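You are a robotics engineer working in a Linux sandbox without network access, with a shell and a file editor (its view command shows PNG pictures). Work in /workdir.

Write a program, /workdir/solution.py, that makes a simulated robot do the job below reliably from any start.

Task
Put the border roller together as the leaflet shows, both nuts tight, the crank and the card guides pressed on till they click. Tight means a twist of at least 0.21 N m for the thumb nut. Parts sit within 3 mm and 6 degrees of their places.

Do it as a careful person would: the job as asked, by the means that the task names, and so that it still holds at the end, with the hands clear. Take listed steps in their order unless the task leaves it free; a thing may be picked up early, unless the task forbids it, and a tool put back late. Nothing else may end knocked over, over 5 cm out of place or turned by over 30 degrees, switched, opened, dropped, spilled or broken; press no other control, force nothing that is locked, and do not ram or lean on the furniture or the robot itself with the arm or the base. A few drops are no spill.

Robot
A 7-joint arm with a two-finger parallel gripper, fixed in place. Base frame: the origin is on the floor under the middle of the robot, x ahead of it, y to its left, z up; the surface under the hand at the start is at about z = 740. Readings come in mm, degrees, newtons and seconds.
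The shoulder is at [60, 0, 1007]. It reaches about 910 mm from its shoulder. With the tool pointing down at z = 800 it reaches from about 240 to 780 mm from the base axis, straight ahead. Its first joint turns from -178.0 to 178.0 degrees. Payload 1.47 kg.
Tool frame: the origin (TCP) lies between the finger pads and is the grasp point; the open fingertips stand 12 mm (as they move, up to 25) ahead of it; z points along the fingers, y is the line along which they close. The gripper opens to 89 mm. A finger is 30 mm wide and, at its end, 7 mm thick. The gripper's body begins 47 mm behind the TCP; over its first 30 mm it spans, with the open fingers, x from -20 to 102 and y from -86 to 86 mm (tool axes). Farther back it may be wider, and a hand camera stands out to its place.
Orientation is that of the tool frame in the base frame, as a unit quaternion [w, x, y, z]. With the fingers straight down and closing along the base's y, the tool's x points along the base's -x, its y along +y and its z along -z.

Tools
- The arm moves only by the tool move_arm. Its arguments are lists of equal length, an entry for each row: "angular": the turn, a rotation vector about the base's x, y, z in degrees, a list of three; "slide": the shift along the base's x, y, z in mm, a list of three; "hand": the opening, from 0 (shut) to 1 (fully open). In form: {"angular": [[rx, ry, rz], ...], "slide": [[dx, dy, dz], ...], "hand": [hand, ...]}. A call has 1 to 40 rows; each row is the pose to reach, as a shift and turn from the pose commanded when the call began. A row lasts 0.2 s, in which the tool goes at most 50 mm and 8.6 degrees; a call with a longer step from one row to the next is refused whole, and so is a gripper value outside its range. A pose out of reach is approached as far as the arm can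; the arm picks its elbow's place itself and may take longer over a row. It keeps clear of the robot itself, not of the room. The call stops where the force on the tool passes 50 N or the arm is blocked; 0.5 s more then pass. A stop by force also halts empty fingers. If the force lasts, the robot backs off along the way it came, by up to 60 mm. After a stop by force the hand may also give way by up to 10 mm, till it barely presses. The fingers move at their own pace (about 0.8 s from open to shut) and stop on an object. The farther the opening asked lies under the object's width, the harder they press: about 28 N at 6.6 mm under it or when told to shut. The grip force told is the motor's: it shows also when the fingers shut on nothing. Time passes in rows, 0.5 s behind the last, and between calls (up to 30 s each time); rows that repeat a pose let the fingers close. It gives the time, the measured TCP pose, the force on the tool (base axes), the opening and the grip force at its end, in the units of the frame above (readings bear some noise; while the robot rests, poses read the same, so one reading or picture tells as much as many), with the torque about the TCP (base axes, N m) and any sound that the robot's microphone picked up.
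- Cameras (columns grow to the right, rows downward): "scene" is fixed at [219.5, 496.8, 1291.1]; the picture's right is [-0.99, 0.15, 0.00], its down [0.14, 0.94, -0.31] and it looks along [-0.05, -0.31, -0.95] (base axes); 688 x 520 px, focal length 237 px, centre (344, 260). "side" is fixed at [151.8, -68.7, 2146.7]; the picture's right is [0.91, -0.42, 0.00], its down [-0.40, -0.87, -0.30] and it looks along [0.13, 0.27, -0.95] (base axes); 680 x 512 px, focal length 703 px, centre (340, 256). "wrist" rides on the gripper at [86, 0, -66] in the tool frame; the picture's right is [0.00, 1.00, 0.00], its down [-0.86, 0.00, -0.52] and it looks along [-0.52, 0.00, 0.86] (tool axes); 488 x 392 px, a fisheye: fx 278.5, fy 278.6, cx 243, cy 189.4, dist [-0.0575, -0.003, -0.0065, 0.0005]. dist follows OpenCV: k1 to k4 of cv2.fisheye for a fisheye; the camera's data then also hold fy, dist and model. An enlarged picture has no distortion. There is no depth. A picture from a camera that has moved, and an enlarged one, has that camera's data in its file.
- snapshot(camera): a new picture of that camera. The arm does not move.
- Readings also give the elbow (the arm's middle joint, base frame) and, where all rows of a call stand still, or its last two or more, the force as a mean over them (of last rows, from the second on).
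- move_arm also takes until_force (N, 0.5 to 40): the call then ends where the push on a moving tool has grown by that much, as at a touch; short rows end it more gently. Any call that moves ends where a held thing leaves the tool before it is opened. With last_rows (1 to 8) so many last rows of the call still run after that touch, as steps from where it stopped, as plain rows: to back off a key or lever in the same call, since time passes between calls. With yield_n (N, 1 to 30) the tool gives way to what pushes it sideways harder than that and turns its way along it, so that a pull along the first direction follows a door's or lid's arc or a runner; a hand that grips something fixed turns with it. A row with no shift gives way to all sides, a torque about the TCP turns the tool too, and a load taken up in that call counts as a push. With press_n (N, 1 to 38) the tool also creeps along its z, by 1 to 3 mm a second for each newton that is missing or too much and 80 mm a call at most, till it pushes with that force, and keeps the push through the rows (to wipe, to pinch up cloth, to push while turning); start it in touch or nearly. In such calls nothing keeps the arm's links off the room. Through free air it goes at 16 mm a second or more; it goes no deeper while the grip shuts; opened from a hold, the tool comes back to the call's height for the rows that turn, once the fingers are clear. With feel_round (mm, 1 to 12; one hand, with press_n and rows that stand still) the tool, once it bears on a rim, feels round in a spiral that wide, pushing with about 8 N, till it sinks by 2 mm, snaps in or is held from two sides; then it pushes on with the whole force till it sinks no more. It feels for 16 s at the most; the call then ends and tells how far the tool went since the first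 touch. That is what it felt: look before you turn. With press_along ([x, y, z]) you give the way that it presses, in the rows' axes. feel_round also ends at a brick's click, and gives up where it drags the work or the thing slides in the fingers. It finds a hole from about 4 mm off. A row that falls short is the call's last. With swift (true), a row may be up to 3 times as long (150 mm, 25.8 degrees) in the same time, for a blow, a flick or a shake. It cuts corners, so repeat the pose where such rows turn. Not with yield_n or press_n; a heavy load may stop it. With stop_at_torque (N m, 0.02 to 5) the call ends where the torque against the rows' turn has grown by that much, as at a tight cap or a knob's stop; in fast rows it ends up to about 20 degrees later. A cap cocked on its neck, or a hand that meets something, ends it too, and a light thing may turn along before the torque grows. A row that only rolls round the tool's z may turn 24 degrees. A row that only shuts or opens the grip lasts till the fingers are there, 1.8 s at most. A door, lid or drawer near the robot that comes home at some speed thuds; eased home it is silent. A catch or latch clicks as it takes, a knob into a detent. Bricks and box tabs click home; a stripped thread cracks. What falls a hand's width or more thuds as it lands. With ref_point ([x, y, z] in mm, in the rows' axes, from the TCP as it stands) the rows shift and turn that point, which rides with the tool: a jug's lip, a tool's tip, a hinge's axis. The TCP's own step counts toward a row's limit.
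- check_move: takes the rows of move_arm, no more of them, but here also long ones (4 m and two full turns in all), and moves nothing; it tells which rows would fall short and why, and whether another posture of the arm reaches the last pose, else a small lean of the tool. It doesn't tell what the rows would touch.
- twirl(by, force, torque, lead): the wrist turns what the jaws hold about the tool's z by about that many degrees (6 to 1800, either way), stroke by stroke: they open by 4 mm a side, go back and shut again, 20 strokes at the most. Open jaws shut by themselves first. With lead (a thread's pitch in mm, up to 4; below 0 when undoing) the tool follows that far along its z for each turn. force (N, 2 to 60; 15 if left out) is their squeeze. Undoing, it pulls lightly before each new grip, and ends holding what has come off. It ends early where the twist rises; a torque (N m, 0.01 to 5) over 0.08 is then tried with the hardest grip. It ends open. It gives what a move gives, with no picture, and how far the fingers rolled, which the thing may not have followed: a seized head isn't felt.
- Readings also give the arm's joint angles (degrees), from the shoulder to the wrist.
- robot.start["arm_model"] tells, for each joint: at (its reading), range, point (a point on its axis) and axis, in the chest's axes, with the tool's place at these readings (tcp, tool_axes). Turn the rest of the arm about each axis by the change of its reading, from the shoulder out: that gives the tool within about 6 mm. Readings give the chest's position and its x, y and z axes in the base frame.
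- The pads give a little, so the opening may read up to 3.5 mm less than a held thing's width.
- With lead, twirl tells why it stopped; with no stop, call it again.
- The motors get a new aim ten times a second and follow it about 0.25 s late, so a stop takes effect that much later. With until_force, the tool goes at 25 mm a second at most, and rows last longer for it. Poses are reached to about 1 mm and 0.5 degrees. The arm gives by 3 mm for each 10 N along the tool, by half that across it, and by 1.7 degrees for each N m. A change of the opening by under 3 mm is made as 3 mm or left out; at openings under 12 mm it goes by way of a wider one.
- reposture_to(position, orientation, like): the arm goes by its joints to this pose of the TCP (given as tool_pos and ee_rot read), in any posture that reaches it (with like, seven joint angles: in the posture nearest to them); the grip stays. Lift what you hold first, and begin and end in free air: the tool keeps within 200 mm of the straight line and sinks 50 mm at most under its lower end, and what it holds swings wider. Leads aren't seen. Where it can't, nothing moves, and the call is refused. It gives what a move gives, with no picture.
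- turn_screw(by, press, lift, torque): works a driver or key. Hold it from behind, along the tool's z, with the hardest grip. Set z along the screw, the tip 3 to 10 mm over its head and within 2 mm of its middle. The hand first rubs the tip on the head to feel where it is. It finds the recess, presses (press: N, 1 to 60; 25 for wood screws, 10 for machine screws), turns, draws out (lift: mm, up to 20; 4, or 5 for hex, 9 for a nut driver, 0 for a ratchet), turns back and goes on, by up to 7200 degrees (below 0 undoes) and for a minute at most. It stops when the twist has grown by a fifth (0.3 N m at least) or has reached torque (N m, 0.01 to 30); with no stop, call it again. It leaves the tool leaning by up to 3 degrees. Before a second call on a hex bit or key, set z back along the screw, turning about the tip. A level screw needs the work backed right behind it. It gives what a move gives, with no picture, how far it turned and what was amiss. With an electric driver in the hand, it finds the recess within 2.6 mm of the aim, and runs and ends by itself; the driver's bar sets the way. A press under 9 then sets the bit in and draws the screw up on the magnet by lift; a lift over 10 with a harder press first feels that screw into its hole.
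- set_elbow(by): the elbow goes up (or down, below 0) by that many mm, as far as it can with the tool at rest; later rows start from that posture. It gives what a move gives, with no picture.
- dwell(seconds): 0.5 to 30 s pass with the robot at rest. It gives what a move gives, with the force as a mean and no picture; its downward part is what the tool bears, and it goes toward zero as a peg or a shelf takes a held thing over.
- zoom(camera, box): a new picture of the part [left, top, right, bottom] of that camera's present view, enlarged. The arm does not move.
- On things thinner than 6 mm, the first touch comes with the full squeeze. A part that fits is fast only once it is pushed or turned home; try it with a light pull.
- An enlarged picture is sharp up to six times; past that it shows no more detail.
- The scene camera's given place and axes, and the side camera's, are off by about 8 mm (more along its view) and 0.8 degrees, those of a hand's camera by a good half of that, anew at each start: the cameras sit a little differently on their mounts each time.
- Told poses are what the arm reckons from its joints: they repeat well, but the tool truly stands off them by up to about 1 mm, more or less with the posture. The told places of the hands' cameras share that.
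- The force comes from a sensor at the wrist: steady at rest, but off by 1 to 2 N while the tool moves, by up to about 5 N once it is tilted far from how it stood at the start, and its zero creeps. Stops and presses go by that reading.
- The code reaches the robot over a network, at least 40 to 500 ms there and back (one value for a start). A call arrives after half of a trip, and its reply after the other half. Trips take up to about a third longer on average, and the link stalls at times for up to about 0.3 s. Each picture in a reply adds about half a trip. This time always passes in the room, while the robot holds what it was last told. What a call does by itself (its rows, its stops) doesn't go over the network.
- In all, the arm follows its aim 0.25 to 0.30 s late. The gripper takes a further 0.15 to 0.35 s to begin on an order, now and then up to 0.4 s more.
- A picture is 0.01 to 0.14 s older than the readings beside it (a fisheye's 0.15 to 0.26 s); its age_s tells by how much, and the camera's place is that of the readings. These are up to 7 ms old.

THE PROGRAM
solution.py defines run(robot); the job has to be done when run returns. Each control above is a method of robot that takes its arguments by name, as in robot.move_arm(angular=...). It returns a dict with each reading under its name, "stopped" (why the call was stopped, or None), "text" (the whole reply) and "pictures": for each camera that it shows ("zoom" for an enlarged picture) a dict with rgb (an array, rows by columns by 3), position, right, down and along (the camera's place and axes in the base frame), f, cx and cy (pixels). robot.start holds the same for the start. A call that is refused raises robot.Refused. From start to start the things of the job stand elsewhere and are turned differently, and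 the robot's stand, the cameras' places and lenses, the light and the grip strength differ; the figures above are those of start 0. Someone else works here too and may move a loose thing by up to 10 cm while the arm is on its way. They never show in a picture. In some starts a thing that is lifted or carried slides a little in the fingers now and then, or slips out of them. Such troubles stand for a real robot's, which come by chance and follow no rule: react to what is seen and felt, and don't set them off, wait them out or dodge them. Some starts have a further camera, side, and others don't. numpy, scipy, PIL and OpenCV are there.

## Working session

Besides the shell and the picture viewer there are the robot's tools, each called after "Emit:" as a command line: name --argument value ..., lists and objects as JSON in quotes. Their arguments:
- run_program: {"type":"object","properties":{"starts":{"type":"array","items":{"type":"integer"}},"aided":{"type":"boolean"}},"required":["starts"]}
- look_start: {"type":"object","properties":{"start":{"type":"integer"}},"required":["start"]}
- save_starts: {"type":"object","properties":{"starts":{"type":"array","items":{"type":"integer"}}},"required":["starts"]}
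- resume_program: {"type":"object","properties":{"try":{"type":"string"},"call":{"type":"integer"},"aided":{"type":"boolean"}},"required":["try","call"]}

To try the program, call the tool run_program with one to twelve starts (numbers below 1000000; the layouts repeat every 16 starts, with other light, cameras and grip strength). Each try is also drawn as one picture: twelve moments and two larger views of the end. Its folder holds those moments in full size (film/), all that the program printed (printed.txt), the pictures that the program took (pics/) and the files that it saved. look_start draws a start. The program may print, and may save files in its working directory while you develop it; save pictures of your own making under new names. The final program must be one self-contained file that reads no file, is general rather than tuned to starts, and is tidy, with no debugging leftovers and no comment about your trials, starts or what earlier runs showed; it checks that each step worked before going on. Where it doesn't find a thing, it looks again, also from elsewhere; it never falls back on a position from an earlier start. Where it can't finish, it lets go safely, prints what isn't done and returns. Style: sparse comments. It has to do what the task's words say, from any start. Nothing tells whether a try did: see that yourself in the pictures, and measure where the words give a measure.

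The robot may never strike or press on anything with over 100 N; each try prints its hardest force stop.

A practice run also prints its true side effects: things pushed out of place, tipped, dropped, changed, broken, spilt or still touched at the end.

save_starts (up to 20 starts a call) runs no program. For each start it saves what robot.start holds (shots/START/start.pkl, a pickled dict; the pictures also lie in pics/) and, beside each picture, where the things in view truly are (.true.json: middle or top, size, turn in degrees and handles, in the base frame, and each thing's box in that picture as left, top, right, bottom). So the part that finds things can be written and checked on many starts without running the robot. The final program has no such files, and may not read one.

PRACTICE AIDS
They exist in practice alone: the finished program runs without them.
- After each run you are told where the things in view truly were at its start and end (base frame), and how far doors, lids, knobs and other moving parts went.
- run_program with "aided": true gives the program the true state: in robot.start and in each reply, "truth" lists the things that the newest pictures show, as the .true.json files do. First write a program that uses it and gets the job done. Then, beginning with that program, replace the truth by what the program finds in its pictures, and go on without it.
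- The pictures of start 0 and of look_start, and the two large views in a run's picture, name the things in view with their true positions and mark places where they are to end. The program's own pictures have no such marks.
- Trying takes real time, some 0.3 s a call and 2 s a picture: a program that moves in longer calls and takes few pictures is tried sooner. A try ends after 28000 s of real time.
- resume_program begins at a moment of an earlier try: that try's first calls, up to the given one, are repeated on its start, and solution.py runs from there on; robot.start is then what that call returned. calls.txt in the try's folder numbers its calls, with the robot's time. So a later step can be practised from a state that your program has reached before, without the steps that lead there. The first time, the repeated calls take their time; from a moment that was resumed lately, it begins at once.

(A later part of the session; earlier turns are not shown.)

```bash
cd /workdir/dev; cat p3_vis.py p4_find.py
```

```text
# ---------------------------------------------------------------- pictures

class View:
    """A picture with its camera. `frame` is the camera's pose: x right, y down, z along."""

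    def __init__(self, picture, tool=None, width=0.0):
        self.rgb = np.asarray(picture['rgb'])
        self.f = np.array([picture['f'], picture.get('fy', picture['f'])], float)
        self.c = np.array([picture['cx'], picture['cy']], float)
        self.dist = np.array(picture['dist'], float) if picture.get('model') == 'fisheye' else None
        if self.dist is None:
            self.c -= 0.5
        axes = np.column_stack([picture[k] for k in ('right', 'down', 'along')])
        self.frame = self.told = pose(picture['position'], Rotation.from_matrix(axes).as_matrix())
        self.tool, self.screens = tool, [] if tool is None else [(hand(width, False), tool)]
        self.size = np.array(self.rgb.shape[1::-1])
        self.tones = cv2.GaussianBlur(np.log(self.rgb.astype(np.float32) + 25), (0, 0), 0.9)

    def mounted(self, mount):
        """The camera's pose, given its place in the tool and the turn of its axes from the told ones."""
        R = self.tool[:3, :3]
        return pose(apply(self.tool, mount[:3]), rot(R @ mount[3:], 1) @ self.told[:3, :3])

    def pixels(self, points):
        """The pixels of points given in the camera's axes."""
        if self.dist is None:
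            return points[..., :2] / np.maximum(points[..., 2:], 1e-3) * self.f + self.c
        r = np.maximum(np.hypot(points[..., 0], points[..., 1]), 1e-9)
        t = np.minimum(np.arctan2(r, points[..., 2]), 1.45)
        bent = t * np.polyval([*self.dist[::-1], 1], t * t)
        return points[..., :2] * (bent / r)[..., None] * self.f + self.c

    def project(self, points):
        return self.pixels(apply(inv(self.frame), points))

    def rays(self, pixels):
        q = (np.asarray(pixels, float) - self.c) / self.f
        if self.dist is None:
            return unit(np.concatenate([q, np.ones_like(q[..., :1])], -1)) @ self.frame[:3, :3].T
        bent = np.maximum(np.linalg.norm(q, axis=-1, keepdims=True), 1e-9)
        t = bent
        for _ in range(8):
            t = np.minimum(bent / np.polyval([*self.dist[::-1], 1], t * t), 1.45)
        return np.concatenate([q / bent * np.sin(t), np.cos(t)], -1) @ self.frame[:3, :3].T

    def onto(self, pixels, height):
        d, eye = self.rays(pixels), self.frame[:3, 3]
        return eye + d * ((height - eye[2]) / np.minimum(d[..., 2:], -1e-3))

    def shows(self, pixels, margin=2):
        return ((pixels >= margin) & (pixels < self.size - 1 - margin)).all(-1)

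    def sample(self, image, pixels):
        q = pixels.astype(np.float32)
        return cv2.remap(image, q[..., 0], q[..., 1], cv2.INTER_LINEAR, borderMode=cv2.BORDER_REPLICATE)

    def blocked(self, points, screens, slack=0.3):
        hidden = np.zeros(len(points), bool)
        for shape, T in [*self.screens, *screens]:
            K = inv(T)
            hidden |= shape.hides(apply(K, self.frame[:3, 3]), apply(K, points), slack)
        return hidden


class Edges:
    """A shape's edges in one view, each matched with the likeliest edge in the picture."""

    def __init__(self, view, shape, T, span, screens=()):
        M = inv(view.frame) @ T
        eye = inv(M)[:3, 3]
        self.view, self.scale = view, np.linalg.norm(shape.vertices - eye, axis=1).mean() / view.f[0]
        edges, t = shape.outline(eye, np.clip(4 * self.scale, 0.7, shape.radius / 8))
        a, b = (shape.vertices[shape.ends[edges, k]] for k in (0, 1))
        points = a + (b - a) * t[:, None]
        px = view.pixels(apply(M, points))
        keep = view.shows(px, 4) & (apply(M, points)[:, 2] > 20)
        own = shape.drawn[edges]
        keep[keep] = ~np.where(own[keep], shape.hides(eye, points[keep] + 1.5 * shape.left[edges[keep]]),
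                               shape.hides(eye, points[keep]))
        keep[keep] = ~view.blocked(apply(T, points[keep]), screens)
        self.edges, self.t, self.points, px = edges[keep], t[keep], points[keep], px[keep]
        self.count = len(px)
        if not self.count:
            return
        ahead = unit(view.pixels(apply(M, self.points + 0.1 * unit(b - a)[keep])) - px)
        self.normal = ahead[:, ::-1] * [1, -1]
        n = int(np.clip(span / self.scale, 3, 70)) + 1
        s = np.arange(-n, n + 1)
        line = px[:, None] + s[:, None] * self.normal[:, None]
        profile = sum(view.sample(view.tones, line + k * ahead[:, None]) for k in (-2, 0, 2)) / 3
        change = np.gradient(profile, axis=1)
        grey = change.mean(2, keepdims=True)
        power = np.sqrt(grey[..., 0] ** 2 + 3 * ((change - grey) ** 2).sum(2))
        peak = (power[:, 1:-1] >= power[:, :-2]) & (power[:, 1:-1] > power[:, 2:])
        merit = peak * np.minimum(power[:, 1:-1], 0.12) ** 0.8 * np.exp(-1.2 * (s[1:-1] / n) ** 2)
        k, rows = merit.argmax(1) + 1, np.arange(len(px))
        before, best, after = power[rows, k - 1], power[rows, k], power[rows, k + 1]
        shift = s[k] + np.clip(0.5 * (before - after) / np.minimum(before - 2 * best + after, -1e-9), -1, 1)
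        self.target = px + shift[:, None] * self.normal
        self.trust = np.clip((best - 0.008) / 0.025, 0, 1) * peak[rows, k - 1]

    def errors(self, T, frame=None):
        """How far (mm, across the line of sight) each edge stands off its match."""
        M = inv(self.view.frame if frame is None else frame) @ T
        return ((self.view.pixels(apply(M, self.points)) - self.target) * self.normal).sum(1) * self.scale


def fit(views, shape, T, loose, span=4.0, screens=(), axes=None):
    """Refine a pose on the pictures' edges; returns it with the share of its edges that were found in place.

    `loose` is how far it may be off along and about `axes` (those of the room at its middle if left out).
    """
    first = pose(apply(T, shape.middle)) if axes is None else axes
    A, K, loose, share = first, inv(first) @ T, np.array(loose, float), 0.0
    for span in np.geomspace(span, 0.6, int(3 * np.log(span / 0.6)) + 2):
        found = [e for e in (Edges(v, shape, A @ K, span, screens) for v in views) if e.count]
        if sum(e.count for e in found) < 15:
            return T, 0.0
        trust = np.concatenate([e.trust for e in found])
        grain = np.concatenate([np.full(e.count, e.scale) for e in found])
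        width = np.maximum(0.35 * span, 0.7 * grain)

        def errors(P):
            return np.concatenate([e.errors(P @ K) for e in found])

        r = errors(A)
        J = np.column_stack([(errors(A @ step(d)) - r) * 100 for d in np.eye(6) / 100])
        d, before = np.zeros(6), offset(first, A)
        for _ in range(6):
            w = trust / (1 + ((r + J @ d) / width) ** 2) ** 2 / (6 * width ** 2)
            d = -np.linalg.solve((J.T * w) @ J + np.diag(loose ** -2), (J.T * w) @ r + before / loose ** 2)
        A = A @ step(d)
        share = float(np.mean((np.abs(errors(A)) < np.maximum(0.4, 0.8 * grain)) & (trust > 0.1)))
    return A @ K, share


def fit_part(views, kind, T, loose, span, screens=()):
    found, share = fit(views, kind.shape, T, loose, span, screens)
    others = [fit(views, kind.shape, P, loose, span, screens) for P in kind.lookalikes(found)[1:]]
    return max([(found, share)] + others, key=lambda f: f[1])


def calibrate(views, poses, mount, floor=None):
    """The hand camera's mounting and the base's pose, from views in which the base was fitted one by one."""
    found = [Edges(view, BASE.shape, T, 0.8) for view, T in zip(views, poses)]

    def errors(x):
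        T = poses[0] @ step(x[6:])
        edges = [e.errors(T, e.view.mounted(mount + x[:6])) * e.trust for e in found]
        level = [] if floor is None else np.tile([T[2, 3] - floor, 80 * T[2, 0], 80 * T[2, 1]], 200)
        return np.concatenate(edges + [x[:6] / [30, 30, 30, 3, 3, 3], level])

    x = least_squares(errors, np.zeros(12), loss='soft_l1', f_scale=0.3).x
    return mount + x[:6], poses[0] @ step(x[6:]), float(np.median(np.abs(errors(x))))
def disc(radius):
    return cv2.getStructuringElement(cv2.MORPH_ELLIPSE, (2 * radius + 1,) * 2)


def colour_masks(rgb, seen):
    """Sort pixels by colour, against the mat: the darkest grey that is widespread."""
    smooth = cv2.GaussianBlur(rgb, (0, 0), 1.0)
    pixels = smooth[seen][::7] + 1
    pixels = pixels[np.ptp(pixels, axis=1) < 0.3 * pixels.max(1)]
    level, grey = np.log(pixels.mean(1)), np.float32(100)
    for middle in np.arange(3.4, 5.5, 0.04):
        if np.sum(np.abs(level - middle) < 0.15) > 0.2 * len(level):
            grey = np.median(pixels[np.abs(level - middle - 0.15) < 0.3], axis=0)
            break
    h, s, v = cv2.split(cv2.cvtColor(smooth / grey, cv2.COLOR_RGB2HSV))
    lit = v > 0.22
    dy, dx = np.gradient(np.log(smooth.mean(2) + 25))
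    (yy, xy), xx = np.gradient(dy), np.gradient(dx, axis=1)
    spots = np.clip((xx + yy) / 2 - np.hypot((xx - yy) / 2, xy) - 0.002, 0, 0.006) * ((s < 0.3) & (v > 0.4))
    spots = cv2.GaussianBlur(spots, (0, 0), 4)
    pits = cv2.GaussianBlur(v, (0, 0), 1.5)
    pits = (pits < 0.62 * cv2.morphologyEx(pits, cv2.MORPH_CLOSE, disc(7))).astype(np.uint8)
    plain = cv2.erode((((s < 0.25) | ~lit) & (v < 1.6)).astype(np.uint8), disc(8))
    _, _, stats, centres = cv2.connectedComponentsWithStats(pits)
    knobs = np.zeros_like(pits)
    for (_, _, w, d, area), (x, y) in zip(stats[1:], centres[1:].round().astype(int)):
        if area > 20 and max(w, d) < 15 and plain[y, x]:
            cv2.circle(knobs, (x, y), 16, 1, -1)
    masks = {
        'knob': knobs > 0,
        'purple': lit & (h > 258) & (h < 322) & (s > 0.22),
        'red': lit & ((h < 15) | (h > 352)) & (s > 0.55),
        'teal': lit & (h > 160) & (h < 210) & (s > 0.3),
        'yellow': lit & (h > 33.5) & (h < 70) & (s > np.where(smooth.max(2) > 235, 0.24, 0.42)),
        'wood': lit & (h > 12) & (h < 33.5) & (s > 0.35),
        'white': (s < 0.17) & (v > 1.55),
        'black': (v < 0.58) & ((s < 0.25) | ~lit),
        'mat': (s < 0.17) & (v > 0.55) & (v < 1.38),
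        'dotted': spots > max(4e-4, 3 * np.median(spots[seen]))}
    return {name: (mask & seen).astype(np.uint8) for name, mask in masks.items()}


class Chart:
    """A view redrawn on a level plane just over the floor, one pixel to the mm, and sorted by colour."""

    def __init__(self, view, floor, screens=()):
        self.view, self.floor, self.screens, self.height = view, floor, screens, floor + 10
        self.eye = view.frame[:3, 3]
        middle = view.onto(view.c, self.height)[:2]
        spread = view.onto(np.array(list(product((0, 0.5, 1), repeat=2))) * view.size, self.height)[:, :2]
        self.corner = np.maximum(spread.min(0), middle - 500).round()
        size = ((np.minimum(spread.max(0), middle + 500) - self.corner) // 4 * 4 + 4).astype(int)
        grid = self.place(np.dstack(np.meshgrid(np.arange(size[0]), np.arange(size[1]))))
        pixels, coarse = view.project(grid), grid[2::4, 2::4]
        hidden = view.blocked(coarse.reshape(-1, 3), screens).reshape(coarse.shape[:2]).astype(np.uint8)
        self.seen = view.shows(pixels) & (cv2.dilate(hidden, disc(1)).repeat(4, 0).repeat(4, 1) == 0)
        grain = np.linalg.norm([*middle, self.height] - self.eye) / view.f[0]
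        self.rgb = view.sample(cv2.GaussianBlur(view.rgb.astype(np.float32), (0, 0), 0.4 / grain), pixels)
        self.masks = colour_masks(self.rgb, self.seen) if self.seen.any() else {}

    def place(self, cells):
        return np.concatenate([cells + self.corner, np.full((*np.shape(cells)[:-1], 1), self.height)], -1)

    def cells(self, points):
        d = points - self.eye
        return self.eye[:2] + d[..., :2] * (self.height - self.eye[2]) / np.minimum(d[..., 2:], -1) - self.corner

    def shadow(self, shape, T, corner=(0, 0), size=None):
        """The pixels that a shape covers."""
        mask = np.zeros(self.seen.shape if size is None else (size, size), np.uint8)
        for solid in shape.solids:
            outline = cv2.convexHull(((self.cells(apply(T, solid)) - corner) * 16).astype(np.int32))
            cv2.fillConvexPoly(mask, outline, 1, shift=4)
        return mask

    def holds(self, thing):
        """Whether all of a thing's place is in view."""
        cells = self.cells(apply(thing.T, thing.kind.shape.vertices)).round().astype(int)
        return ((cells >= 0) & (cells < self.seen.shape[::-1])).all() and self.seen[cells[:, 1], cells[:, 0]].all()

    def guesses(self, kind, signed, blob):
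        """Poses at rest whose outline suits a blob of colour, best first."""
        x, y, w, h = blob
        centre, half = np.array([x + w // 2, y + h // 2]), int(1.5 * kind.coloured.radius) + 10
        margin = half + 8
        window = np.pad(signed, margin + 1)[y:y + h + 2 * margin, x:x + w + 2 * margin]
        found, stride = [], 6 if kind.coloured.radius > 40 else 12
        for rest, R in enumerate(kind.rests):
            round_from_above = kind.spin is not None and abs(R[2] @ kind.spin) > 0.9
            for yaw in range(0, 1 if round_from_above else 180 if len(kind.twins) > 1 and not rest else 360, stride):
                T = kind.lying(rest, yaw, [*(centre + self.corner), self.floor])
                T = shifted(T, [*(centre - self.cells(apply(T, kind.coloured.middle))), 0])
                inside = self.shadow(kind.coloured, T, centre - half, 2 * half + 1)
                rim = cv2.dilate(inside, disc(5)) - cv2.dilate(inside, disc(1))
                stencil = (inside / inside.sum() - rim / rim.sum()).astype(np.float32) / 2
                _, score, _, at = cv2.minMaxLoc(cv2.matchTemplate(window, stencil, cv2.TM_CCORR))
                shift = np.add(at, (x, y)) - 9 - centre
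                shift = shift * (self.eye[2] - apply(T, kind.coloured.middle)[2]) / (self.eye[2] - self.height)
                found.append((score, rest, yaw, shifted(T, [*shift, 0])))
        found.sort(key=lambda g: -g[0] - 0.12 * (g[1] == 0))
        best = []
        for guess in found:
            if guess[0] > max(0.4, found[0][0] - 0.15) and all(
                    other[1] != guess[1] or abs(wrap(other[2] - guess[2])) > 40 for other in best):
                best.append(guess)
        return [(score, T) for score, _, _, T in best[:6]]

    def blobs(self, kind, mask):
        """Patches of colour, with their holes filled, that are of about this kind's size."""
        sizes = np.sort(kind.coloured.high - kind.coloured.low)
        least, mask = 0.35 * sizes[0] * sizes[2], cv2.morphologyEx(mask, cv2.MORPH_CLOSE, disc(1))
        outlines = cv2.findContours(mask, cv2.RETR_EXTERNAL, cv2.CHAIN_APPROX_SIMPLE)[0]
        if kind is BASE:
            outlines = [cv2.convexHull(outline) for outline in outlines]
        for outline in outlines:
            if cv2.contourArea(outline) < 60 * least:
                cv2.drawContours(mask, [outline], 0, 1, -1)
        _, labels, stats, _ = cv2.connectedComponentsWithStats(cv2.morphologyEx(mask, cv2.MORPH_OPEN, disc(1)))
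        return [labels == i for i in 1 + np.flatnonzero((stats[1:, 4] > least) & (stats[1:, 4] < 60 * least))]

    def find(self, kind):
        """The things of a kind that lie in view."""
        if not self.masks:
            return []
        blobs = [blob for colour in kind.colour.split() for blob in self.blobs(kind, self.masks[colour])]
        lifts, things = (0, CRADLE) if kind in (PLAIN, DOTTED) else (0,), []
        while blobs:
            blob, fits = blobs.pop(), []
            signed = np.where(blob, 1, np.where(self.seen, -1, -0.2)).astype(np.float32)
            for (score, T), lift in product(self.guesses(kind, signed, cv2.boundingRect(blob.astype(np.uint8))), lifts):
                ray = kind.middle(T) - self.eye
                T, share = fit([self.view], kind.shape, shifted(T, ray * lift / ray[2]), LYING, 5, self.screens)
                fits.append((share * score * (0.9 if kind.rest_of(T)[0] else 1), share, T))
            merit, share, T = max(fits, key=lambda f: f[0], default=(0, 0, None))
            if merit > 0.2 and len(lifts) > 1:
                T, better = fit_part([self.view], kind, T, LYING, 4, self.screens)
                merit *= better / share
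            if merit > 0.25:
                things.append(Thing(kind, T, merit))
                rest = blob & (cv2.dilate(self.shadow(kind.shape, T), disc(3)) == 0)
                if rest.sum() < 0.9 * blob.sum():
                    blobs += self.blobs(kind, rest.astype(np.uint8))
        return things

    def find_leaflet(self, origin, toward):
        """The leaflet's pose, from its white foot on the mat."""
        contrast = self.masks['white'].astype(np.float32) - self.masks['mat']
        stencil = np.full((14, 122), -1, np.float32)
        stencil[7:, 8:-8] = 1
        grid = np.dstack([*np.meshgrid(np.arange(-520.0, 520, 4), np.arange(300.0, 900, 4)), np.zeros((150, 260))])
        found = []
        for yaw in np.arange(-50, 51, 1.5) + toward - 90:
            T = pose([*origin[:2], self.floor], rot(Z, yaw))
            match = cv2.matchTemplate(self.view.sample(contrast, self.cells(apply(T, grid))), stencil, cv2.TM_CCORR)
            _, score, _, (i, j) = cv2.minMaxLoc(match)
            found.append((score / stencil.size, T @ pose(grid[j + 7, i + 61] - 2 * (X + Y))))
        score, T = max(found, key=lambda f: f[0])
        return T if score > 0.45 else None
```

```bash
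cd /workdir/dev; cat p5_arm.py p6_bench.py
```

```text
# ---------------------------------------------------------------- the arm

DOWN = np.diag([-1.0, 1.0, -1.0])
FULL_WIDTH = 88.7


def turns(axes, radians):
    """Rotation matrices about one axis for many angles."""
    K = np.cross(np.eye(3), axes)
    s, c = np.sin(radians)[:, None, None], np.cos(radians)[:, None, None]
    return np.eye(3) + s * K + (1 - c) * (K @ K)


class Kinematics:
    def __init__(self, start):
        model = start['arm_model']
        chest = pose(start['chest position'], np.array(start['chest axes'], float).T)
        self.at, self.range = np.array(model['at']), np.array(model['range'])
        self.points, self.axes = apply(chest, model['point']), unit(np.array(model['axis']) @ chest[:3, :3].T)
        self.tool = tool_pose(start)
        self.shoulder = self.points[0]

    def forward(self, q):
        """Tool poses, joint places and joint axes for rows of joint angles."""
        T = np.tile(np.eye(4), (len(q), 1, 1))
        points, axes = np.empty((2, len(q), 7, 3))
        for i in range(7):
            points[:, i] = T[:, :3, :3] @ self.points[i] + T[:, :3, 3]
            axes[:, i] = T[:, :3, :3] @ self.axes[i]
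            link = np.tile(np.eye(4), (len(q), 1, 1))
            link[:, :3, :3] = turns(self.axes[i], np.radians(q[:, i] - self.at[i]))
            link[:, :3, 3] = self.points[i] - link[:, :3, :3] @ self.points[i]
            T = T @ link
        return T @ self.tool, points, axes

    def solve(self, goals, like=None):
        """Elbow-up joint angles for tool poses, and whether each pose is reached."""
        goals = np.asarray(goals)
        if like is None:
            wrist = goals[:, :3, 3] - 200 * goals[:, :3, 2] - self.shoulder
            q = np.tile([0.0, 20, 0, 95, 0, 75, 0], (len(goals), 1))
            q[:, 0] = np.degrees(np.arctan2(wrist[:, 1], wrist[:, 0]))
            D = self.forward(q)[0][:, :3, :3].transpose(0, 2, 1) @ goals[:, :3, :3]
            q[:, 6] = np.degrees(np.arctan2(D[:, 1, 0] - D[:, 0, 1], D[:, 0, 0] + D[:, 1, 1]))
        else:
            q = np.tile(np.asarray(like, float), (len(goals), 1))
        low, high = self.range[:, 0] + 4, self.range[:, 1] - 4
        low[3] = 32
        for k in range(45):
            q = np.clip(q, low, high)
            T, points, axes = self.forward(q)
            spin = Rotation.from_matrix(goals[:, :3, :3] @ T[:, :3, :3].transpose(0, 2, 1)).as_rotvec()
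            error = np.c_[(goals[:, :3, 3] - T[:, :3, 3]) / 300, spin]
            J = np.concatenate([np.cross(axes, T[:, None, :3, 3] - points) / 300, axes], 2).transpose(0, 2, 1)
            for _ in range(2):
                inverse = J.transpose(0, 2, 1) @ np.linalg.inv(J @ J.transpose(0, 2, 1) + 2e-3 * np.eye(6))
                pull = np.zeros_like(q)
                pull[:, 2] = -0.4 * np.radians(q[:, 2]) * (k < 25)
                dq = pull + (inverse @ (error - (J @ pull[..., None])[..., 0])[..., None])[..., 0]
                J = J * ~(((q <= low) & (dq < 0)) | ((q >= high) & (dq > 0)))[:, None]
            q = q + np.degrees(dq) * np.minimum(1, 0.4 / np.abs(dq).max(1, keepdims=True).clip(1e-9))
        return np.clip(q, low, high), np.abs(error).max(1) < 0.003


def tool_pose(reading):
    w, x, y, z = reading['ee_rot']
    return pose(reading['tool_pos'], Rotation.from_quat([x, y, z, w]).as_matrix())


class Mishap(Exception):
    """Something went otherwise than planned; the step is taken up again from a fresh look."""


class Arm:
    def __init__(self, robot):
        self.robot, self.reading, self.kin = robot, robot.start, Kinematics(robot.start)
        self.opening, self.gripped, self.sounds = 1.0, None, []
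        self.lens = View(robot.start['pictures']['wrist'])
        self.camera = inv(self.T) @ self.lens.told
        self.mount = np.r_[self.camera[:3, 3], 0, 0, 0]

    @property
    def T(self):
        return tool_pose(self.reading)

    @property
    def width(self):
        return self.reading['width']

    @property
    def force(self):
        return np.array(self.reading['contact_force'])

    @property
    def joints(self):
        return np.array(self.reading['joint angles'])

    def call(self, control, **arguments):
        self.reading = getattr(self.robot, control)(**arguments)
        self.sounds += str(self.reading.get('heard') or '').replace(',', ' ').split()
        if self.gripped and self.width < self.gripped - min(6, self.gripped / 2):
            self.gripped = None
            raise Mishap('the part slipped out of the fingers')
        return self.reading['stopped']

    def rows(self, poses, **options):
        T = self.T
        return self.call('move_arm', slide=[(P[:3, 3] - T[:3, 3]).tolist() for P in poses],
                         angular=[rotvec(P[:3, :3] @ T[:3, :3].T).tolist() for P in poses],
                         hand=[self.opening] * len(poses), **options)

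    def line(self, goal, pace=30.0, **options):
        """Straight to a pose at `pace` mm a row; returns why it stopped short, if it did."""
        far, turned = apart(self.T, goal)
        n = int(np.clip(np.ceil(max(far / pace, turned / 7)), 1, 38))
        return self.rows([between(self.T, goal, min(i / n, 1)) for i in range(1, n + (1 if options else 3))], **options)

    def go(self, goal, pace=30.0):
        for _ in range(2):
            stopped = self.line(goal, pace)
            if stopped:
                raise Mishap(f'the arm was stopped ({stopped})')
            if reach(self.T, goal) < 5:
                return
        raise Mishap('the arm does not get there')

    def settle(self, goal):
        """As near to a pose as the motors' steps of 1 mm and half a degree allow."""
        for _ in range(3):
            T = self.T
            shift, turned = goal[:3, 3] - T[:3, 3], rotvec(goal[:3, :3] @ T[:3, :3].T)
            if np.abs(shift).max() < 0.58 and np.abs(turned).max() < 0.33:
                break
            self.go(pose(T[:3, 3] + shift.round(), rot((2 * turned).round() / 2, 1) @ T[:3, :3]))

    def feel(self, shift, force, pace=5.0):
        """Shift the tool until something is touched; returns whether it was."""
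        return bool(self.line(shifted(self.T, shift), pace, until_force=force))

    def rise(self, by):
        if by > 1:
            self.line(shifted(self.T, by * Z), 15)

    def jaws(self, width):
        before, self.gripped, self.opening = self.opening, None, min(1.0, width / FULL_WIDTH)
        if self.opening != before:
            self.rows([self.T] * 2)

    def grip(self, width):
        """Shut the fingers; returns whether they hold something of that width."""
        self.jaws(0)
        if -4.5 < self.width - width < 1.5:
            self.gripped = self.width
        return self.gripped is not None

    def swing_to(self, goal, q):
        """By the joints, in short stretches so that the path is the one that was checked."""
        start = self.joints
        n = int(np.ceil(max(abs(q[0] - start[0]) / 45, np.abs(q - start).max() / 100, 1)))
        for i in range(1, n + 1):
            like = start + (q - start) * i / n
            P = goal if i == n else self.kin.forward(like[None])[0][0]
            x, y, z, w = Rotation.from_matrix(P[:3, :3]).as_quat()
            try:
                stopped = self.call('reposture_to', position=P[:3, 3].tolist(), orientation=[w, x, y, z], like=like.tolist())
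            except self.robot.Refused:
                path = start + (q - start) * np.linspace(i - 1, i, 21)[1:, None] / n
                stopped = self.rows(list(self.kin.forward(path)[0]))
            if stopped:
                raise Mishap(f'the arm was stopped on its way ({stopped})')

    def aim(self, point, distance, yaw, elevation):
        """The tool pose from which the hand camera looks at a point."""
        R = rot(Z, yaw) @ rot(Y, elevation - 90 + angle(self.camera[:3, 2], Z)) @ DOWN
        return pose(point - R @ (self.mount[:3] + distance * self.camera[:3, 2]), R)

    def view(self, box=None):
        if box is None:
            picture = self.robot.snapshot(camera='wrist')['pictures']['wrist']
        else:
            picture = self.robot.zoom(camera='wrist', box=[round(float(v)) for v in box])['pictures']['zoom']
        view = View(picture, self.T, self.width)
        view.frame = view.mounted(self.mount)
        return view

    def view_of(self, points, margin):
        """An enlarged picture of those points that the hand does not hide."""
        local = apply(inv(self.T @ pose(self.mount[:3], self.camera[:3, :3])), points)
        pixels = self.lens.pixels(local).clip(0, self.lens.size * [1, 0.8])
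        half = np.ptp(pixels, axis=0).max() / 2 + margin * self.lens.f[0] / np.linalg.norm(local, axis=1).mean()
        half = round(np.clip(half, 42, 135))
        middle = np.clip((pixels.min(0) + pixels.max(0)) / 2, half, self.lens.size - half).round()
        return self.view([*(middle - half), *(middle + half)])
# ---------------------------------------------------------------- the bench: what lies where, and free ways

class Bench:
    def __init__(self, robot):
        self.arm = Arm(robot)
        self.floor, self.base, self.leaflet = 740 + MAT, None, None
        self.things, self.clutter, self.mounted, self.charts = [], [], [], []
        self.held, self.held_width, self.held_rest, self.doubts = None, 0.0, 0, []

    def fixed(self):
        items = [(kind.shape, self.base @ T) for kind, T in self.mounted]
        return items + [(shape, T) for shape, T in ((BASE.shape, self.base), (LEAFLET, self.leaflet)) if T is not None]

    def in_hand(self):
        return [(self.held.kind.shape, self.arm.T @ self.held.T)] if self.held else []

    def obstacles(self, but=None, clutter=True):
        things = [(thing.kind.shape, thing.T) for thing in self.things if thing is not but and thing.sure]
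        return things + self.fixed() + self.clutter * clutter

    def clear(self, T, width, margin, obstacles, load=None, floor=None):
        """Whether the hand, and what it holds, keeps a margin from the floor and the obstacles."""
        points = apply(T, hand(width).skin)
        if points[:, 2].min() < (self.floor + margin if floor is None else floor):
            return False
        if load is not None:
            points = np.vstack([points, apply(T @ load.T, load.kind.shape.skin)])
        return not touching(points, obstacles, margin)

    def postures(self, poses):
        """Joint angles for tool poses, and how awkward each is (infinite if out of the question)."""
        kin = self.arm.kin
        q, reached = kin.solve(poses)
        room = np.minimum(q - kin.range[:, 0], kin.range[:, 1] - q).min(1)
        cost = np.abs(q[:, 2]) / 20 + np.maximum(0, 30 - room) / 6 + np.maximum(0, -15 - q[:, 1]) / 6
        cost += np.maximum(0, 50 - q[:, 3]) / 6
        for i, joints in enumerate(kin.forward(q)[1]):
            links = np.vstack([np.linspace(joints[3], joints[5], 8), np.linspace(joints[5], apply(poses[i], -200 * Z), 3)])
            if not reached[i] or room[i] < 7 or links[:, 2].min() < self.floor + 90 or not self.roomy(links):
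                cost[i] = np.inf
        return q, cost

    def easiest(self, poses, lifts, allowed, extra=0.0):
        """Of tool poses, the one of least cost that is reachable and allowed at all these heights over it."""
        if not len(poses):
            return None, np.inf
        lifted = [[shifted(T, lift * Z) for lift in lifts] for T in poses]
        cost = self.postures([T for row in lifted for T in (row[0], row[-1])])[1].reshape(-1, 2).max(1) + extra
        for i in np.argsort(cost):
            if np.isfinite(cost[i]) and all(allowed(T) for T in lifted[i]):
                return poses[i], cost[i]
        return None, np.inf

    def roomy(self, links):
        if self.leaflet is None:
            return True
        local = apply(inv(self.leaflet), links)
        return np.abs(local[:, 0]).max() < 500 and not LEAFLET.touches(local, 65)

    def travel(self, goal, opening=None):
        """To a tool pose by a way that is clear of all that is known."""
        arm, obstacles = self.arm, self.obstacles()
        if opening is not None:
            arm.jaws(opening)
        width, start = arm.width, arm.T

        def free(path, margin):
            return all(self.clear(P, width, margin, obstacles, self.held) for P in path)

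        def straight(A, B):
            far, turned = apart(A, B)
            n = int(max(far / 12, turned / 4)) + 1
            return free([between(A, B, i / n) for i in range(1, n)], 2)

        def via(T, height, radius):
            out = (T[:3, 3] - arm.kin.shoulder) * [1, 1, 0]
            inward = np.clip(np.linalg.norm(out), 300, radius) - np.linalg.norm(out)
            return shifted(T, unit(out) * inward + Z * max(0, self.floor + height - T[2, 3]))

        q, cost = self.postures([goal])
        if not np.isfinite(cost[0]):
            raise Mishap('a pose is out of reach')
        if np.abs(q[0] - arm.joints).max() < 25 and straight(start, goal):
            return arm.go(goal)
        for height, radius in ((0, 900), (110, 700), (160, 680), (160, 560), (220, 500), (300, 440)):
            A, B = (via(T, height, radius) if height else T for T in (start, goal))
            ((qa,), reached), ((qb,), cost) = arm.kin.solve([A], arm.joints), self.postures([B])
            if not (np.isfinite(cost[0]) and (reached[0] or not height) and straight(start, A) and straight(B, goal)):
                continue
            n = int(np.abs((qb - qa) * [3, 3, 2, 2, 1, 1, 1]).max() / 8) + 2
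            if free(arm.kin.forward(np.linspace(qa, qb, n))[0], 15):
                if reach(A, start) > 1:
                    arm.go(A)
                arm.swing_to(B, qb)
                return arm.go(goal)
        raise Mishap('there is no free way')

    def vantage(self, point, distance, yaw, elevation):
        """The reachable pose nearest to the one asked for from which the camera looks at a point."""
        options = list(product((0, 30, -30, 60, -60, 100, -100, 140, -140, 180), (0, 15, -15, 30, -30), (0, 80)))
        options = [o for o in options if 35 <= elevation + o[1] <= 110]
        obstacles = self.obstacles()
        poses = [self.arm.aim(point, distance + d, yaw + y, elevation + e) for y, e, d in options]
        T, _ = self.easiest(poses, (0,), lambda T: self.clear(T, FULL_WIDTH, 18, obstacles, self.held),
                            [abs(y) / 30 + abs(e) / 10 + d / 25 for y, e, d in options])
        if T is None:
            raise Mishap('a place cannot be looked at')
        return T

    def bearing(self, point):
        return heading(point - self.arm.kin.shoulder)

    def overlook(self, point, distance=400):
        self.travel(self.vantage(point, distance, self.bearing(point) + 180, 95))

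    def find_base(self):
        """Look down on the bench, first where the fixed camera shows purple, until the base is seen."""
        arm = self.arm
        scene = View(arm.robot.start['pictures']['scene'])
        h, s, v = cv2.split(cv2.cvtColor(cv2.GaussianBlur(scene.rgb, (0, 0), 1).astype(np.float32), cv2.COLOR_RGB2HSV))
        purple = np.argwhere((h > 258) & (h < 330) & (s > 0.25) & (v > 25))[:, ::-1]
        first = self.bearing(np.median(scene.onto(purple, self.floor), axis=0) if len(purple) > 50 else arm.T[:3, 3])
        for aside in (0, 25, -25, 55, -55):
            point = np.r_[arm.kin.shoulder[:2], self.floor] + rot(Z, first + aside) @ [490, 0, 0]
            self.overlook(point)
            chart = Chart(arm.view(), self.floor)
            bases = [base for base in chart.find(BASE) if base.merit > 0.4]
            if self.leaflet is None:
                self.leaflet = chart.find_leaflet(arm.kin.shoulder, first + aside)
            if bases and self.leaflet is not None:
                self.base = max(bases, key=lambda base: base.merit).T
                return chart.view
        raise Mishap('the base is not to be seen')

    def calibrate(self, attempt):
        """Find the base, then measure it and the camera's mounting from all round."""
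        arm, views, first = self.arm, [], self.find_base()
        for yaw, elevation in ((180, 90), (110, 52), (40, 70), (250, 52), (320, 75), (200, 60)):
            middle = apply(self.base, 35 * Z)
            self.travel(self.vantage(middle, 270, self.bearing(middle) + yaw + 15 * attempt, elevation))
            views.append(arm.view_of(apply(self.base, BASE.shape.vertices), 12))
        fits = [fit([view], BASE.shape, self.base, (10, 10, 6, 1, 1, 3), 12) for view in views]
        good = [(view, T) for view, (T, share) in zip(views, fits) if share > 0.45]
        if len(good) < 4:
            raise Mishap('the base was not seen well')
        arm.mount, self.base, _ = calibrate(*zip(*good), arm.mount)
        floor = self.touch_deck() - DECK
        mount, T, error = calibrate(*zip(*good), arm.mount, floor)
        if error > 0.45:
            raise Mishap('the views of the base do not agree')
        for view in (first, *views):
            view.frame = view.mounted(mount)
        leaflet = Chart(first, floor).find_leaflet(arm.kin.shoulder, heading(self.leaflet[:, 1]))
        self.leaflet = self.leaflet if leaflet is None else leaflet
        T = max((fit(views, BASE.shape, T @ turn(Z, yaw), (1, 1, 1, 0.2, 0.2, 0.5), 1.5) for yaw in (0, 180)),
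                key=lambda f: f[1])[0]
        arm.mount, self.floor, self.base = mount, floor, pose([*T[:2, 3], floor], rot(Z, heading(T[:, 0])))

    def touch_deck(self):
        """The height of the base's top, felt with the shut fingers."""
        arm, frame = self.arm, pose(self.base[:3, 3], rot(Z, heading(self.base[:, 0])))
        poses = [frame @ grip_pose((0, i * 62, DECK + 8), j * X, -Z, 0, 0) for i in SIDES for j in SIDES]
        above, _ = self.easiest(poses, (0, 60, 110), lambda T: self.clear(T, 0, 4, self.obstacles()))
        if above is None:
            raise Mishap('the base is out of reach')
        self.travel(shifted(above, 110 * Z))
        arm.jaws(0)
        arm.go(shifted(above, 5 * Z))
        if not arm.feel(-21 * Z, 2, 1.5):
            raise Mishap('the base was not felt')
        height = arm.T[2, 3] - finger_reach(0)
        arm.rise(110)
        arm.jaws(FULL_WIDTH)
        return height

    def check_base(self, span=3.0):
        """Measure the base from where the arm stands; returns whether it is about where it was."""
        view = self.arm.view_of(apply(self.base, BASE.shape.vertices), 5)
        screens = [(kind.shape, self.base @ T) for kind, T in self.mounted] + self.in_hand()
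        T, share = fit([view], BASE.shape, self.base, (span, span, 0.1, 0.03, 0.03, span / 3), span, screens)
        log('base', round(share, 2), offset(self.base, T))
        note(BASE, [view], T, 'base')
        if share > 0.45:
            self.base = pose([*T[:2, 3], self.floor], rot(Z, heading(T[:, 0])))
        return share > 0.45

    def refind_base(self):
        """Look down on the base, and for it if it was moved."""
        for aside in (0, 60, -60):
            self.travel(self.vantage(apply(self.base, 20 * Z), 370, self.bearing(self.base[:3, 3]) + 180 + aside, 85))
            if self.check_base(5):
                return
            was = self.base
            for base in Chart(self.arm.view(), self.floor, self.in_hand()).find(BASE):
                T = min((base.T @ turn(Z, yaw) for yaw in (0, 180)), key=lambda T: apart(T, was)[1])
                self.base = pose([*T[:2, 3], self.floor], rot(Z, heading(T[:, 0])))
                if self.check_base(10) and self.check_base():
                    return
            self.base = was
        raise Mishap('the base is not to be seen')

    def survey(self, attempt=0):
        """Look over the whole bench and list the loose parts."""
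        arm, found, self.charts = self.arm, [], []
        arm.jaws(FULL_WIDTH)
        rounds = ([(-270, -250), (-270, -40), (0, -90), (270, -40), (270, -250), (0, -290)],
                  [(440, -280), (420, 0), (140, -60), (140, -260), (-140, -260), (-140, -60), (-420, 0), (-440, -280)])
        for place in rounds[attempt % 2]:
            self.overlook(apply(self.leaflet, [*place, 0]), 380 - 25 * (attempt % 3))
            self.charts.append(Chart(arm.view([118, 50, 368, 300]), self.floor, self.fixed()))
        self.things, self.clutter = [], []
        for chart in self.charts:
            found += self.detect(chart)
            self.note_clutter(chart)
        self.take_stock(found)

    def wanted(self, kind):
        return KIT[kind] - sum(mounted is kind for mounted, _ in self.mounted)

    def detect(self, chart, kinds=KIT):
        return [thing for kind in kinds if self.wanted(kind) for thing in chart.find(kind)]

    def take_stock(self, found):
        """Add the best of overlapping finds to the list of things."""
        for thing in sorted(found, key=lambda thing: -thing.merit):
            others = [(other.kind.shape, other.T) for other in self.things]
            core = (thing.middle + 3 * apply(thing.T, thing.kind.shape.skin)) / 4
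            if not touching(core, others, 0) and self.within_reach(thing.middle):
                thing.sure = sum(other.kind is thing.kind for other in self.things) < self.wanted(thing.kind)
                self.things.append(thing)

    def within_reach(self, point):
        return 170 < np.linalg.norm((point - self.arm.kin.shoulder)[:2]) < 950

    def note_clutter(self, chart):
        """Wooden things are obstacles as high as the roller cradle."""
        if not chart.masks:
            return
        wood = cv2.morphologyEx(cv2.morphologyEx(chart.masks['wood'], cv2.MORPH_OPEN, disc(2)), cv2.MORPH_CLOSE, disc(8))
        for contour in cv2.findContours(wood, cv2.RETR_EXTERNAL, cv2.CHAIN_APPROX_SIMPLE)[0]:
            frame = cv2.minAreaRect(contour)
            if 20 < min(frame[1]) and max(frame[1]) < 170 and cv2.contourArea(contour) > 900:
                corners = chart.place(cv2.boxPoints(frame))
                height = 28 if min(frame[1]) > 60 else 15
                self.clutter.append((Shape([np.vstack([corners - 10 * Z, corners + (height - 10) * Z])]), np.eye(4)))


def touching(points, obstacles, margin):
    for shape, T in obstacles:
        near = points[((points - apply(T, shape.middle)) ** 2).sum(1) < (shape.radius + margin) ** 2]
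        if len(near) and shape.touches(apply(inv(T), near), margin):
            return True
    return False
```

```bash
cd /workdir/dev; cat p7_hand.py
```

```text
# ---------------------------------------------------------------- taking parts and laying them down

@dataclass
class Grasp:
    """A tool pose to grip at and, if the part is only to be laid down again, the one to let go at."""
    tool: np.ndarray
    width: float
    opening: float
    to: np.ndarray = None


class Handler(Bench):
    def refit(self, thing, views):
        """Bring a thing's pose up to close views; it lies flat unless they show otherwise."""
        kind, screens = thing.kind, self.obstacles(thing, clutter=False)
        T, share = fit_part(views, kind, thing.T, (4, 4, 3, 8, 8, 8), 4, screens)
        if share < 0.72:
            for axis, tilt in product((X, Y), (-24, 24)):
                start = about(thing.middle, rot(thing.T[:3, :3] @ axis, tilt)) @ thing.T
                other = fit(views, kind.shape, start, (4, 4, 3, 12, 12, 8), 4, screens)
                T, share = max((T, share), (other[0], other[1] - 0.05), key=lambda f: f[1])
        rest, twin, tilt = kind.rest_of(T)
        if tilt < 8:
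            flat = about(kind.middle(T), swing(twin[:3, :3] @ kind.rests[rest][2], Z)) @ T
            on_mat = abs(kind.bottom(flat) - self.floor) < 3
            if on_mat:
                ray = kind.middle(flat) - views[-1].frame[:3, 3]
                flat = shifted(flat, ray * (self.floor - kind.bottom(flat)) / ray[2])
            flat, flat_share = fit(views, kind.shape, flat, (2, 2, 0.02 if on_mat else 2, 0.01, 0.01, 3), 2, screens)
            if flat_share > share - (0.15 if tilt < 3.5 else 0.04):
                T, share = flat, flat_share
        return T, share

    def look_at(self, thing, margin):
        return self.arm.view_of(apply(thing.T, thing.kind.shape.vertices), margin)

    def examine(self, thing, yaw):
        """Look at a thing from near by; returns the view if it is still about there."""
        kind = thing.kind
        self.arm.jaws(FULL_WIDTH)
        self.travel(self.vantage(thing.middle, 170 + kind.shape.radius / 2, yaw, 62))
        view = self.look_at(thing, 40)
        rivals = [thing] + [other for other in Chart(view, self.floor, self.fixed()).find(kind)
                            if np.linalg.norm(other.middle - thing.middle) < kind.shape.radius + 8]
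        self.things.remove(thing)
        fits = [self.refit(rival, [view]) for rival in rivals]
        T, share = max(fits, key=lambda f: f[1] - 0.04 * bool(kind.rest_of(f[0])[0]))
        log('examine', kind.name, [round(f[1], 2) for f in fits], kind.rest_of(T)[::2], kind.middle(T))
        rest, T, tilt = kind.rest_of(T)
        if share < (0.7 if rest or tilt > 5 or len(rivals) == 1 else 0.5):
            return None
        thing.T, thing.merit, thing.sure = T, max(thing.merit, share), True
        self.things.append(thing)
        return view

    def openings(self, width):
        return [min(width + gap, FULL_WIDTH) for gap in (14, 7)]

    def can_take(self, thing, opening, clutter=True):
        """A test of whether the open hand fits round a thing."""
        obstacles = self.obstacles(thing, clutter and thing.kind not in (PLAIN, DOTTED))
        floor = max(min(self.floor, max(thing.kind.bottom(thing.T), self.floor - MAT)) + 0.5, thing.felt)
        return lambda T: self.clear(T, opening, 1.5, obstacles, floor=floor - 3) and self.clear(
            T, opening, 0.5, [(thing.kind.shape, thing.T)], floor=floor)

    def final_grasp(self, thing, places):
        """The grip with which a thing can go straight to its place, if there is one."""
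        kind = thing.kind
        if kind.rest_of(thing.T)[0] > (kind is CRANK):
            return None
        for k in (0, 1):
            options = []
            for i, (grip, width) in enumerate(kind.grips):
                opening = self.openings(width)[k]
                if np.isfinite(places[i]):
                    poses = [T @ grip for T in kind.variants(thing.T) if (T @ grip)[2, 2] < -0.3]
                    tool, cost = self.easiest(poses, (0, 15, 35), self.can_take(thing, opening))
                    if tool is not None:
                        options.append((cost + places[i], Grasp(tool, width, opening)))
            if options:
                return min(options, key=lambda option: option[0])[1]
        return None

    def passing_grips(self, thing, rest):
        """Grips (in the thing's axes) that clear the floor both as it lies and in another rest, best first."""
        kind, options = thing.kind, []
        ups = np.array([thing.T[2, :3], kind.rests[rest][2]])
        floors = np.array([max(kind.bottom(thing.T), min(self.floor, kind.middle(thing.T)[2] - 2), thing.felt)
                           - thing.T[2, 3], (kind.shape.vertices @ ups[1]).min()])
        round_on_top = kind.spin is not None and abs(ups[0] @ kind.spin) > 0.9 and abs(ups[1] @ kind.spin) > 0.9
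        for closing, width, points in kind.faces:
            if abs(ups[0] @ closing) > 0.45 or abs(ups[1] @ closing) > 0.2:
                continue
            down = -unit(ups[0] - closing * (ups[0] @ closing))
            for side, lean in product(SIDES, range(-65, 66, 5)):
                approach = rot(closing, lean) @ down
                R = np.column_stack([np.cross(side * closing, approach), side * closing, approach])
                tilts = np.degrees(np.arctan2(ups @ R[:, 0], -ups @ approach))
                if tilts.min() < -33 or tilts.max() > 66:
                    continue
                best = (0, None)
                for depth, aside in product(range(-2, 13), range(-14, 15, 2)):
                    tip = points.mean(0) + depth * approach - aside * R[:, 0]
                    if (ups @ tip - 15 * np.abs(ups @ R[:, 0]) - floors).min() > 1.2:
                        local = (points - tip) @ R
                        worth = np.mean((np.abs(local[:, 0]) < 14.5) & (local[:, 2] < -0.5)) - abs(aside) / 200
                        best = max(best, (worth, (depth, aside)), key=lambda b: b[0])
                if best[0] > 0.2:
                    grip = grip_pose(points.mean(0), side * closing, approach, width, *best[1])
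                    if not kind.shape.touches(apply(grip, hand(width + 2).skin), 0):
                        cost = np.abs(tilts).sum() / 25 + max(0, -tilts.min() - 20) / 8 + 3 * max(0, 0.7 - best[0])
                        options += [(cost, turn(Z, spin) @ grip, width) for spin in range(0, 360, 30 if round_on_top else 360)]
        return sorted(options, key=lambda option: option[0])

    def free_spots(self, radius, but):
        """Bare places on the mat, the handiest first."""
        spots = apply(self.leaflet, [(x, y, 0) for x in range(-320, 321, 20) for y in range(-380, -20, 20)])
        seen, obstacles = np.zeros(len(spots), bool), self.obstacles(but)
        for chart in self.charts:
            room = cv2.distanceTransform(cv2.morphologyEx(chart.masks['mat'], cv2.MORPH_CLOSE, disc(2)), cv2.DIST_L2, 3)
            cells = chart.cells(spots).round().astype(int)
            inside = ((cells > radius) & (cells < np.array(room.shape[::-1]) - radius)).all(1)
            seen[inside] |= room[cells[inside, 1], cells[inside, 0]] > radius
        spots = spots[seen]
        spots = spots[np.argsort(np.abs(np.linalg.norm((spots - self.arm.kin.shoulder)[:, :2], axis=1) - 500))]
        chosen = []
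        for spot in spots:
            around = np.vstack([ring(r, 6, n=24) for r in np.linspace(3, radius, 6)]) + spot
            if all(np.linalg.norm(spot - other) > 45 for other in chosen) and not touching(around, obstacles, 4):
                chosen.append(spot)
        return chosen

    def passing_grasp(self, thing, places):
        """A grip for laying a thing down where and how it can be taken better."""
        kind = thing.kind
        now, T, _ = kind.rest_of(thing.T)
        spots = self.free_spots(kind.shape.radius + 10, thing) or self.free_spots(kind.shape.radius, thing)
        for rest, clutter, k in product(range(max(1, min(now, 2))), (True, False), (0, 1)):
            for twin in kind.twins[:1 + bool(rest)]:
                turned = Thing(kind, T @ twin)
                turned.felt = thing.felt
                grips = self.passing_grips(turned, rest)
                cost = self.postures([turned.T @ grip for _, grip, _ in grips])[1] if grips else []
                tried = 0
                for i in np.argsort([c + g[0] for c, g in zip(cost, grips)]):
                    _, grip, width = grips[i]
                    tool, opening = turned.T @ grip, self.openings(width)[k]
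                    if np.isfinite(cost[i]) and tried < 4 and self.easiest(
                            [tool], (0, 15, 35), self.can_take(thing, opening, clutter))[0] is not None:
                        tried += 1
                        to = self.spot_for(thing, rest, grip, opening, spots, places)
                        if to is not None:
                            return Grasp(tool, width, opening, to)
        raise Mishap(f'the {kind.name} cannot be gripped where it lies')

    def spot_for(self, thing, rest, grip, opening, spots, places):
        """The tool pose for laying a thing down so that its next grip is possible."""
        kind, obstacles, was = thing.kind, self.obstacles(thing), (thing.T, thing.felt)
        laid = [kind.lying(rest, yaw, spot) for spot in spots[:14] for yaw in range(0, 360, 30)]
        if not laid:
            return None
        cost = self.postures([T @ grip for T in laid])[1] + np.arange(len(laid)) // 12 * 0.15
        if kind is GUIDES and not rest:
            cost += self.postures([T @ kind.grips[0][0] for T in laid])[1]
        try:
            for i in np.argsort(cost)[:min(40, np.isfinite(cost).sum())]:
                thing.T, thing.felt = laid[i], -np.inf
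                if all(self.clear(shifted(laid[i] @ grip, lift * Z), opening, 4, obstacles, floor=self.floor - 3)
                       for lift in (0, 30)) and (
                        not places or (self.passing_room(thing) if rest else self.final_grasp(thing, places))):
                    return laid[i] @ grip
        finally:
            thing.T, thing.felt = was
        return None

    def passing_room(self, thing):
        grips = self.passing_grips(thing, 0)[:12]
        return any(self.easiest([thing.T @ grip], (0, 35), self.can_take(thing, self.openings(width)[0]))[0] is not None
                   for _, grip, width in grips)

    def next_thing(self, kind):
        """The likeliest thing of a kind; the bench is looked over again while there is no likely one."""
        def worth(thing):
            doubts = sum(other is kind and np.linalg.norm(place - thing.middle) < 20 for other, place in self.doubts)
            return thing.merit - 0.12 * doubts

        for attempt, least in enumerate((0.42, 0.36, 0.3, 0.2, -np.inf)):
            best = max((thing for thing in self.things if thing.kind is kind), key=worth, default=None)
            if best and worth(best) > least:
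                return best
            if attempt < 4:
                self.survey(attempt)
        raise Mishap(f'no {kind.name} is to be seen')

    def look_round(self, point):
        """Take stock afresh of the things about a place."""
        self.arm.jaws(FULL_WIDTH)
        self.overlook(np.r_[point[:2], self.floor], 330)
        chart = Chart(self.arm.view([118, 50, 368, 300]), self.floor, self.fixed())
        for thing in list(self.things):
            if chart.holds(thing):
                self.things.remove(thing)
        self.take_stock(self.detect(chart))

    def fetch(self, kind, places):
        """Take a part of this kind with a grip that it can be mounted with."""
        for _ in range(12):
            thing = self.next_thing(kind)
            grasp = self.final_grasp(thing, places)
            upright = grasp and grasp.tool[2, 2] < -0.8
            first = self.examine(thing, heading(-grasp.tool[:, 0]) if upright else self.bearing(thing.middle) + 180)
            self.doubts.append((kind, thing.middle))
            if first is None:
                self.look_round(thing.middle)
                continue
            grasp = self.final_grasp(thing, places) or self.passing_grasp(thing, places)
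            if self.take(thing, grasp, first):
                self.doubts.pop()
                if grasp.to is None:
                    return self.check_held(either_way=True)
                self.lay_down(grasp.to, grasp.opening)
        raise Mishap(f'the {kind.name} could not be taken')

    def take(self, thing, grasp, first):
        arm, kind = self.arm, thing.kind
        self.travel(shifted(grasp.tool, 35 * Z), grasp.opening)
        second = self.look_at(thing, 10)
        T, share = fit([second], kind.shape, thing.T, (6, 6, 0.1, 0.2, 0.2, 8), 4, self.obstacles(thing, clutter=False))
        if share < 0.45 or reach(T, thing.T) > 5:
            log('moved?', share, offset(thing.T, T))
            arm.rise(40)
            return False
        if kind is not GUIDES:
            T, share = self.refit(thing, [first, second])
        log('take', grasp.to is None, 'lean %.0f' % angle(grasp.tool[:3, 2], -Z), round(share, 2), offset(thing.T, T), kind.middle(T))
        note(kind, [first, second], T, 'mat')
        if kind.miss(T, thing.T)[1] > 30:
            thing.T = T
            arm.rise(40)
            return False
        if kind.spin is not None:
            T = pose(T[:3, 3], swing(thing.T[:3, :3] @ kind.spin, T[:3, :3] @ kind.spin) @ thing.T[:3, :3])
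        tool, thing.T = T @ inv(thing.T) @ grasp.tool, T
        arm.settle(shifted(tool, 35 * Z))
        if arm.feel(-35 * Z, 4):
            short = arm.T[2, 3] - tool[2, 3]
            log('touched', short)
            if short > 1.5:
                thing.felt = min(apply(arm.T, hand(grasp.width).skin)[:, 2].min() + 1, self.floor + 1)
                arm.rise(60)
                return False
            tool = shifted(arm.T, 0.7 * Z)
        arm.settle(tool)
        if not arm.grip(grasp.width):
            log('no grip', arm.width)
            arm.jaws(grasp.opening)
            arm.rise(60)
            return False
        self.things.remove(thing)
        self.held, self.held_width, self.held_rest = Thing(kind, inv(arm.T) @ T), arm.width, kind.rest_of(T)[0]
        self.held.T = shifted(self.held.T, -(inv(arm.T) @ tool)[1, 3] * Y)
        log('gripped', arm.width, offset(arm.T, tool))
        arm.go(shifted(arm.T, 36 * Z), 8)
        return True

    def check_held(self, either_way=False):
        """Measure how the part sits in the fingers."""
        held, arm = self.held, self.arm
        shape, T = held.kind.shape, arm.T @ held.T
        if either_way and held.kind is not DOTTED:
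            return
        view = arm.view_of(apply(T, shape.vertices), 20 if either_way else 10)
        if either_way:
            T, _ = fit_part([view], held.kind, T, (3, 3, 0.3, 0.3, 0.3, 0.3), 3)
        axes = pose(apply(T, shape.middle), arm.T[:3, :3])
        steady, _ = fit([view], shape, T, (0.7, 0.7, 0.4, 0.1, 0.4, 0.4), 3, axes=axes)
        found, share = fit([view], shape, T, (3, 1, 3, 0.3, 6, 0.5), 3, axes=axes)
        if share < 0.75:
            for shift, tilt in product((0 * X, 5 * X, -5 * X, 5 * Z), (0, -12, 12)):
                moved = axes @ pose(shift, rot(Y, tilt))
                other = fit([view], shape, moved @ inv(axes) @ T, (4, 1, 4, 0.3, 8, 0.5), 4, axes=moved)
                found, share = max((found, share), (other[0], other[1] - 0.05), key=lambda f: f[1])
        log('held', offset(axes, steady @ inv(T) @ axes), round(share, 2), offset(axes, found @ inv(T) @ axes))
        note(held.kind, [view], steady, 'held')
        slid = np.linalg.norm(held.kind.middle(steady) - axes[:3, 3]) > 1.7 or apart(found, T)[1] > 3.5 or (
            np.linalg.norm(held.kind.middle(found) - axes[:3, 3]) > 3)
        if share > 0.35:
            held.T = inv(arm.T) @ (found if slid else steady)

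    def lay_down(self, tool, opening):
        arm = self.arm
        laid = tool @ self.held.T
        self.travel(shifted(tool, 45 * Z))
        self.check_held()
        tool = shifted(tool, (self.floor - self.held.kind.bottom(tool @ self.held.T)) * Z)
        arm.go(shifted(tool, 12 * Z))
        arm.feel(-15 * Z, 2, 2.5)
        log('laid', arm.T[2, 3] - tool[2, 3])
        self.things.append(Thing(self.held.kind, laid, 1.0))
        self.let_go(opening)

    def put_aside(self):
        """Lay what the hand holds on a bare place."""
        kind, opening = self.held.kind, self.arm.width + 8
        thing = Thing(kind, self.arm.T @ self.held.T)
        spots = self.free_spots(kind.shape.radius + 10, None) or self.free_spots(kind.shape.radius, None)
        tool = self.spot_for(thing, self.held_rest, inv(self.held.T), opening, spots, None)
        if tool is None:
            raise Mishap(f'there is no room to put the {kind.name} down')
        self.lay_down(tool, opening)

    def let_go(self, opening):
        self.held = None
        self.arm.jaws(opening)
        self.arm.rise(45)
```

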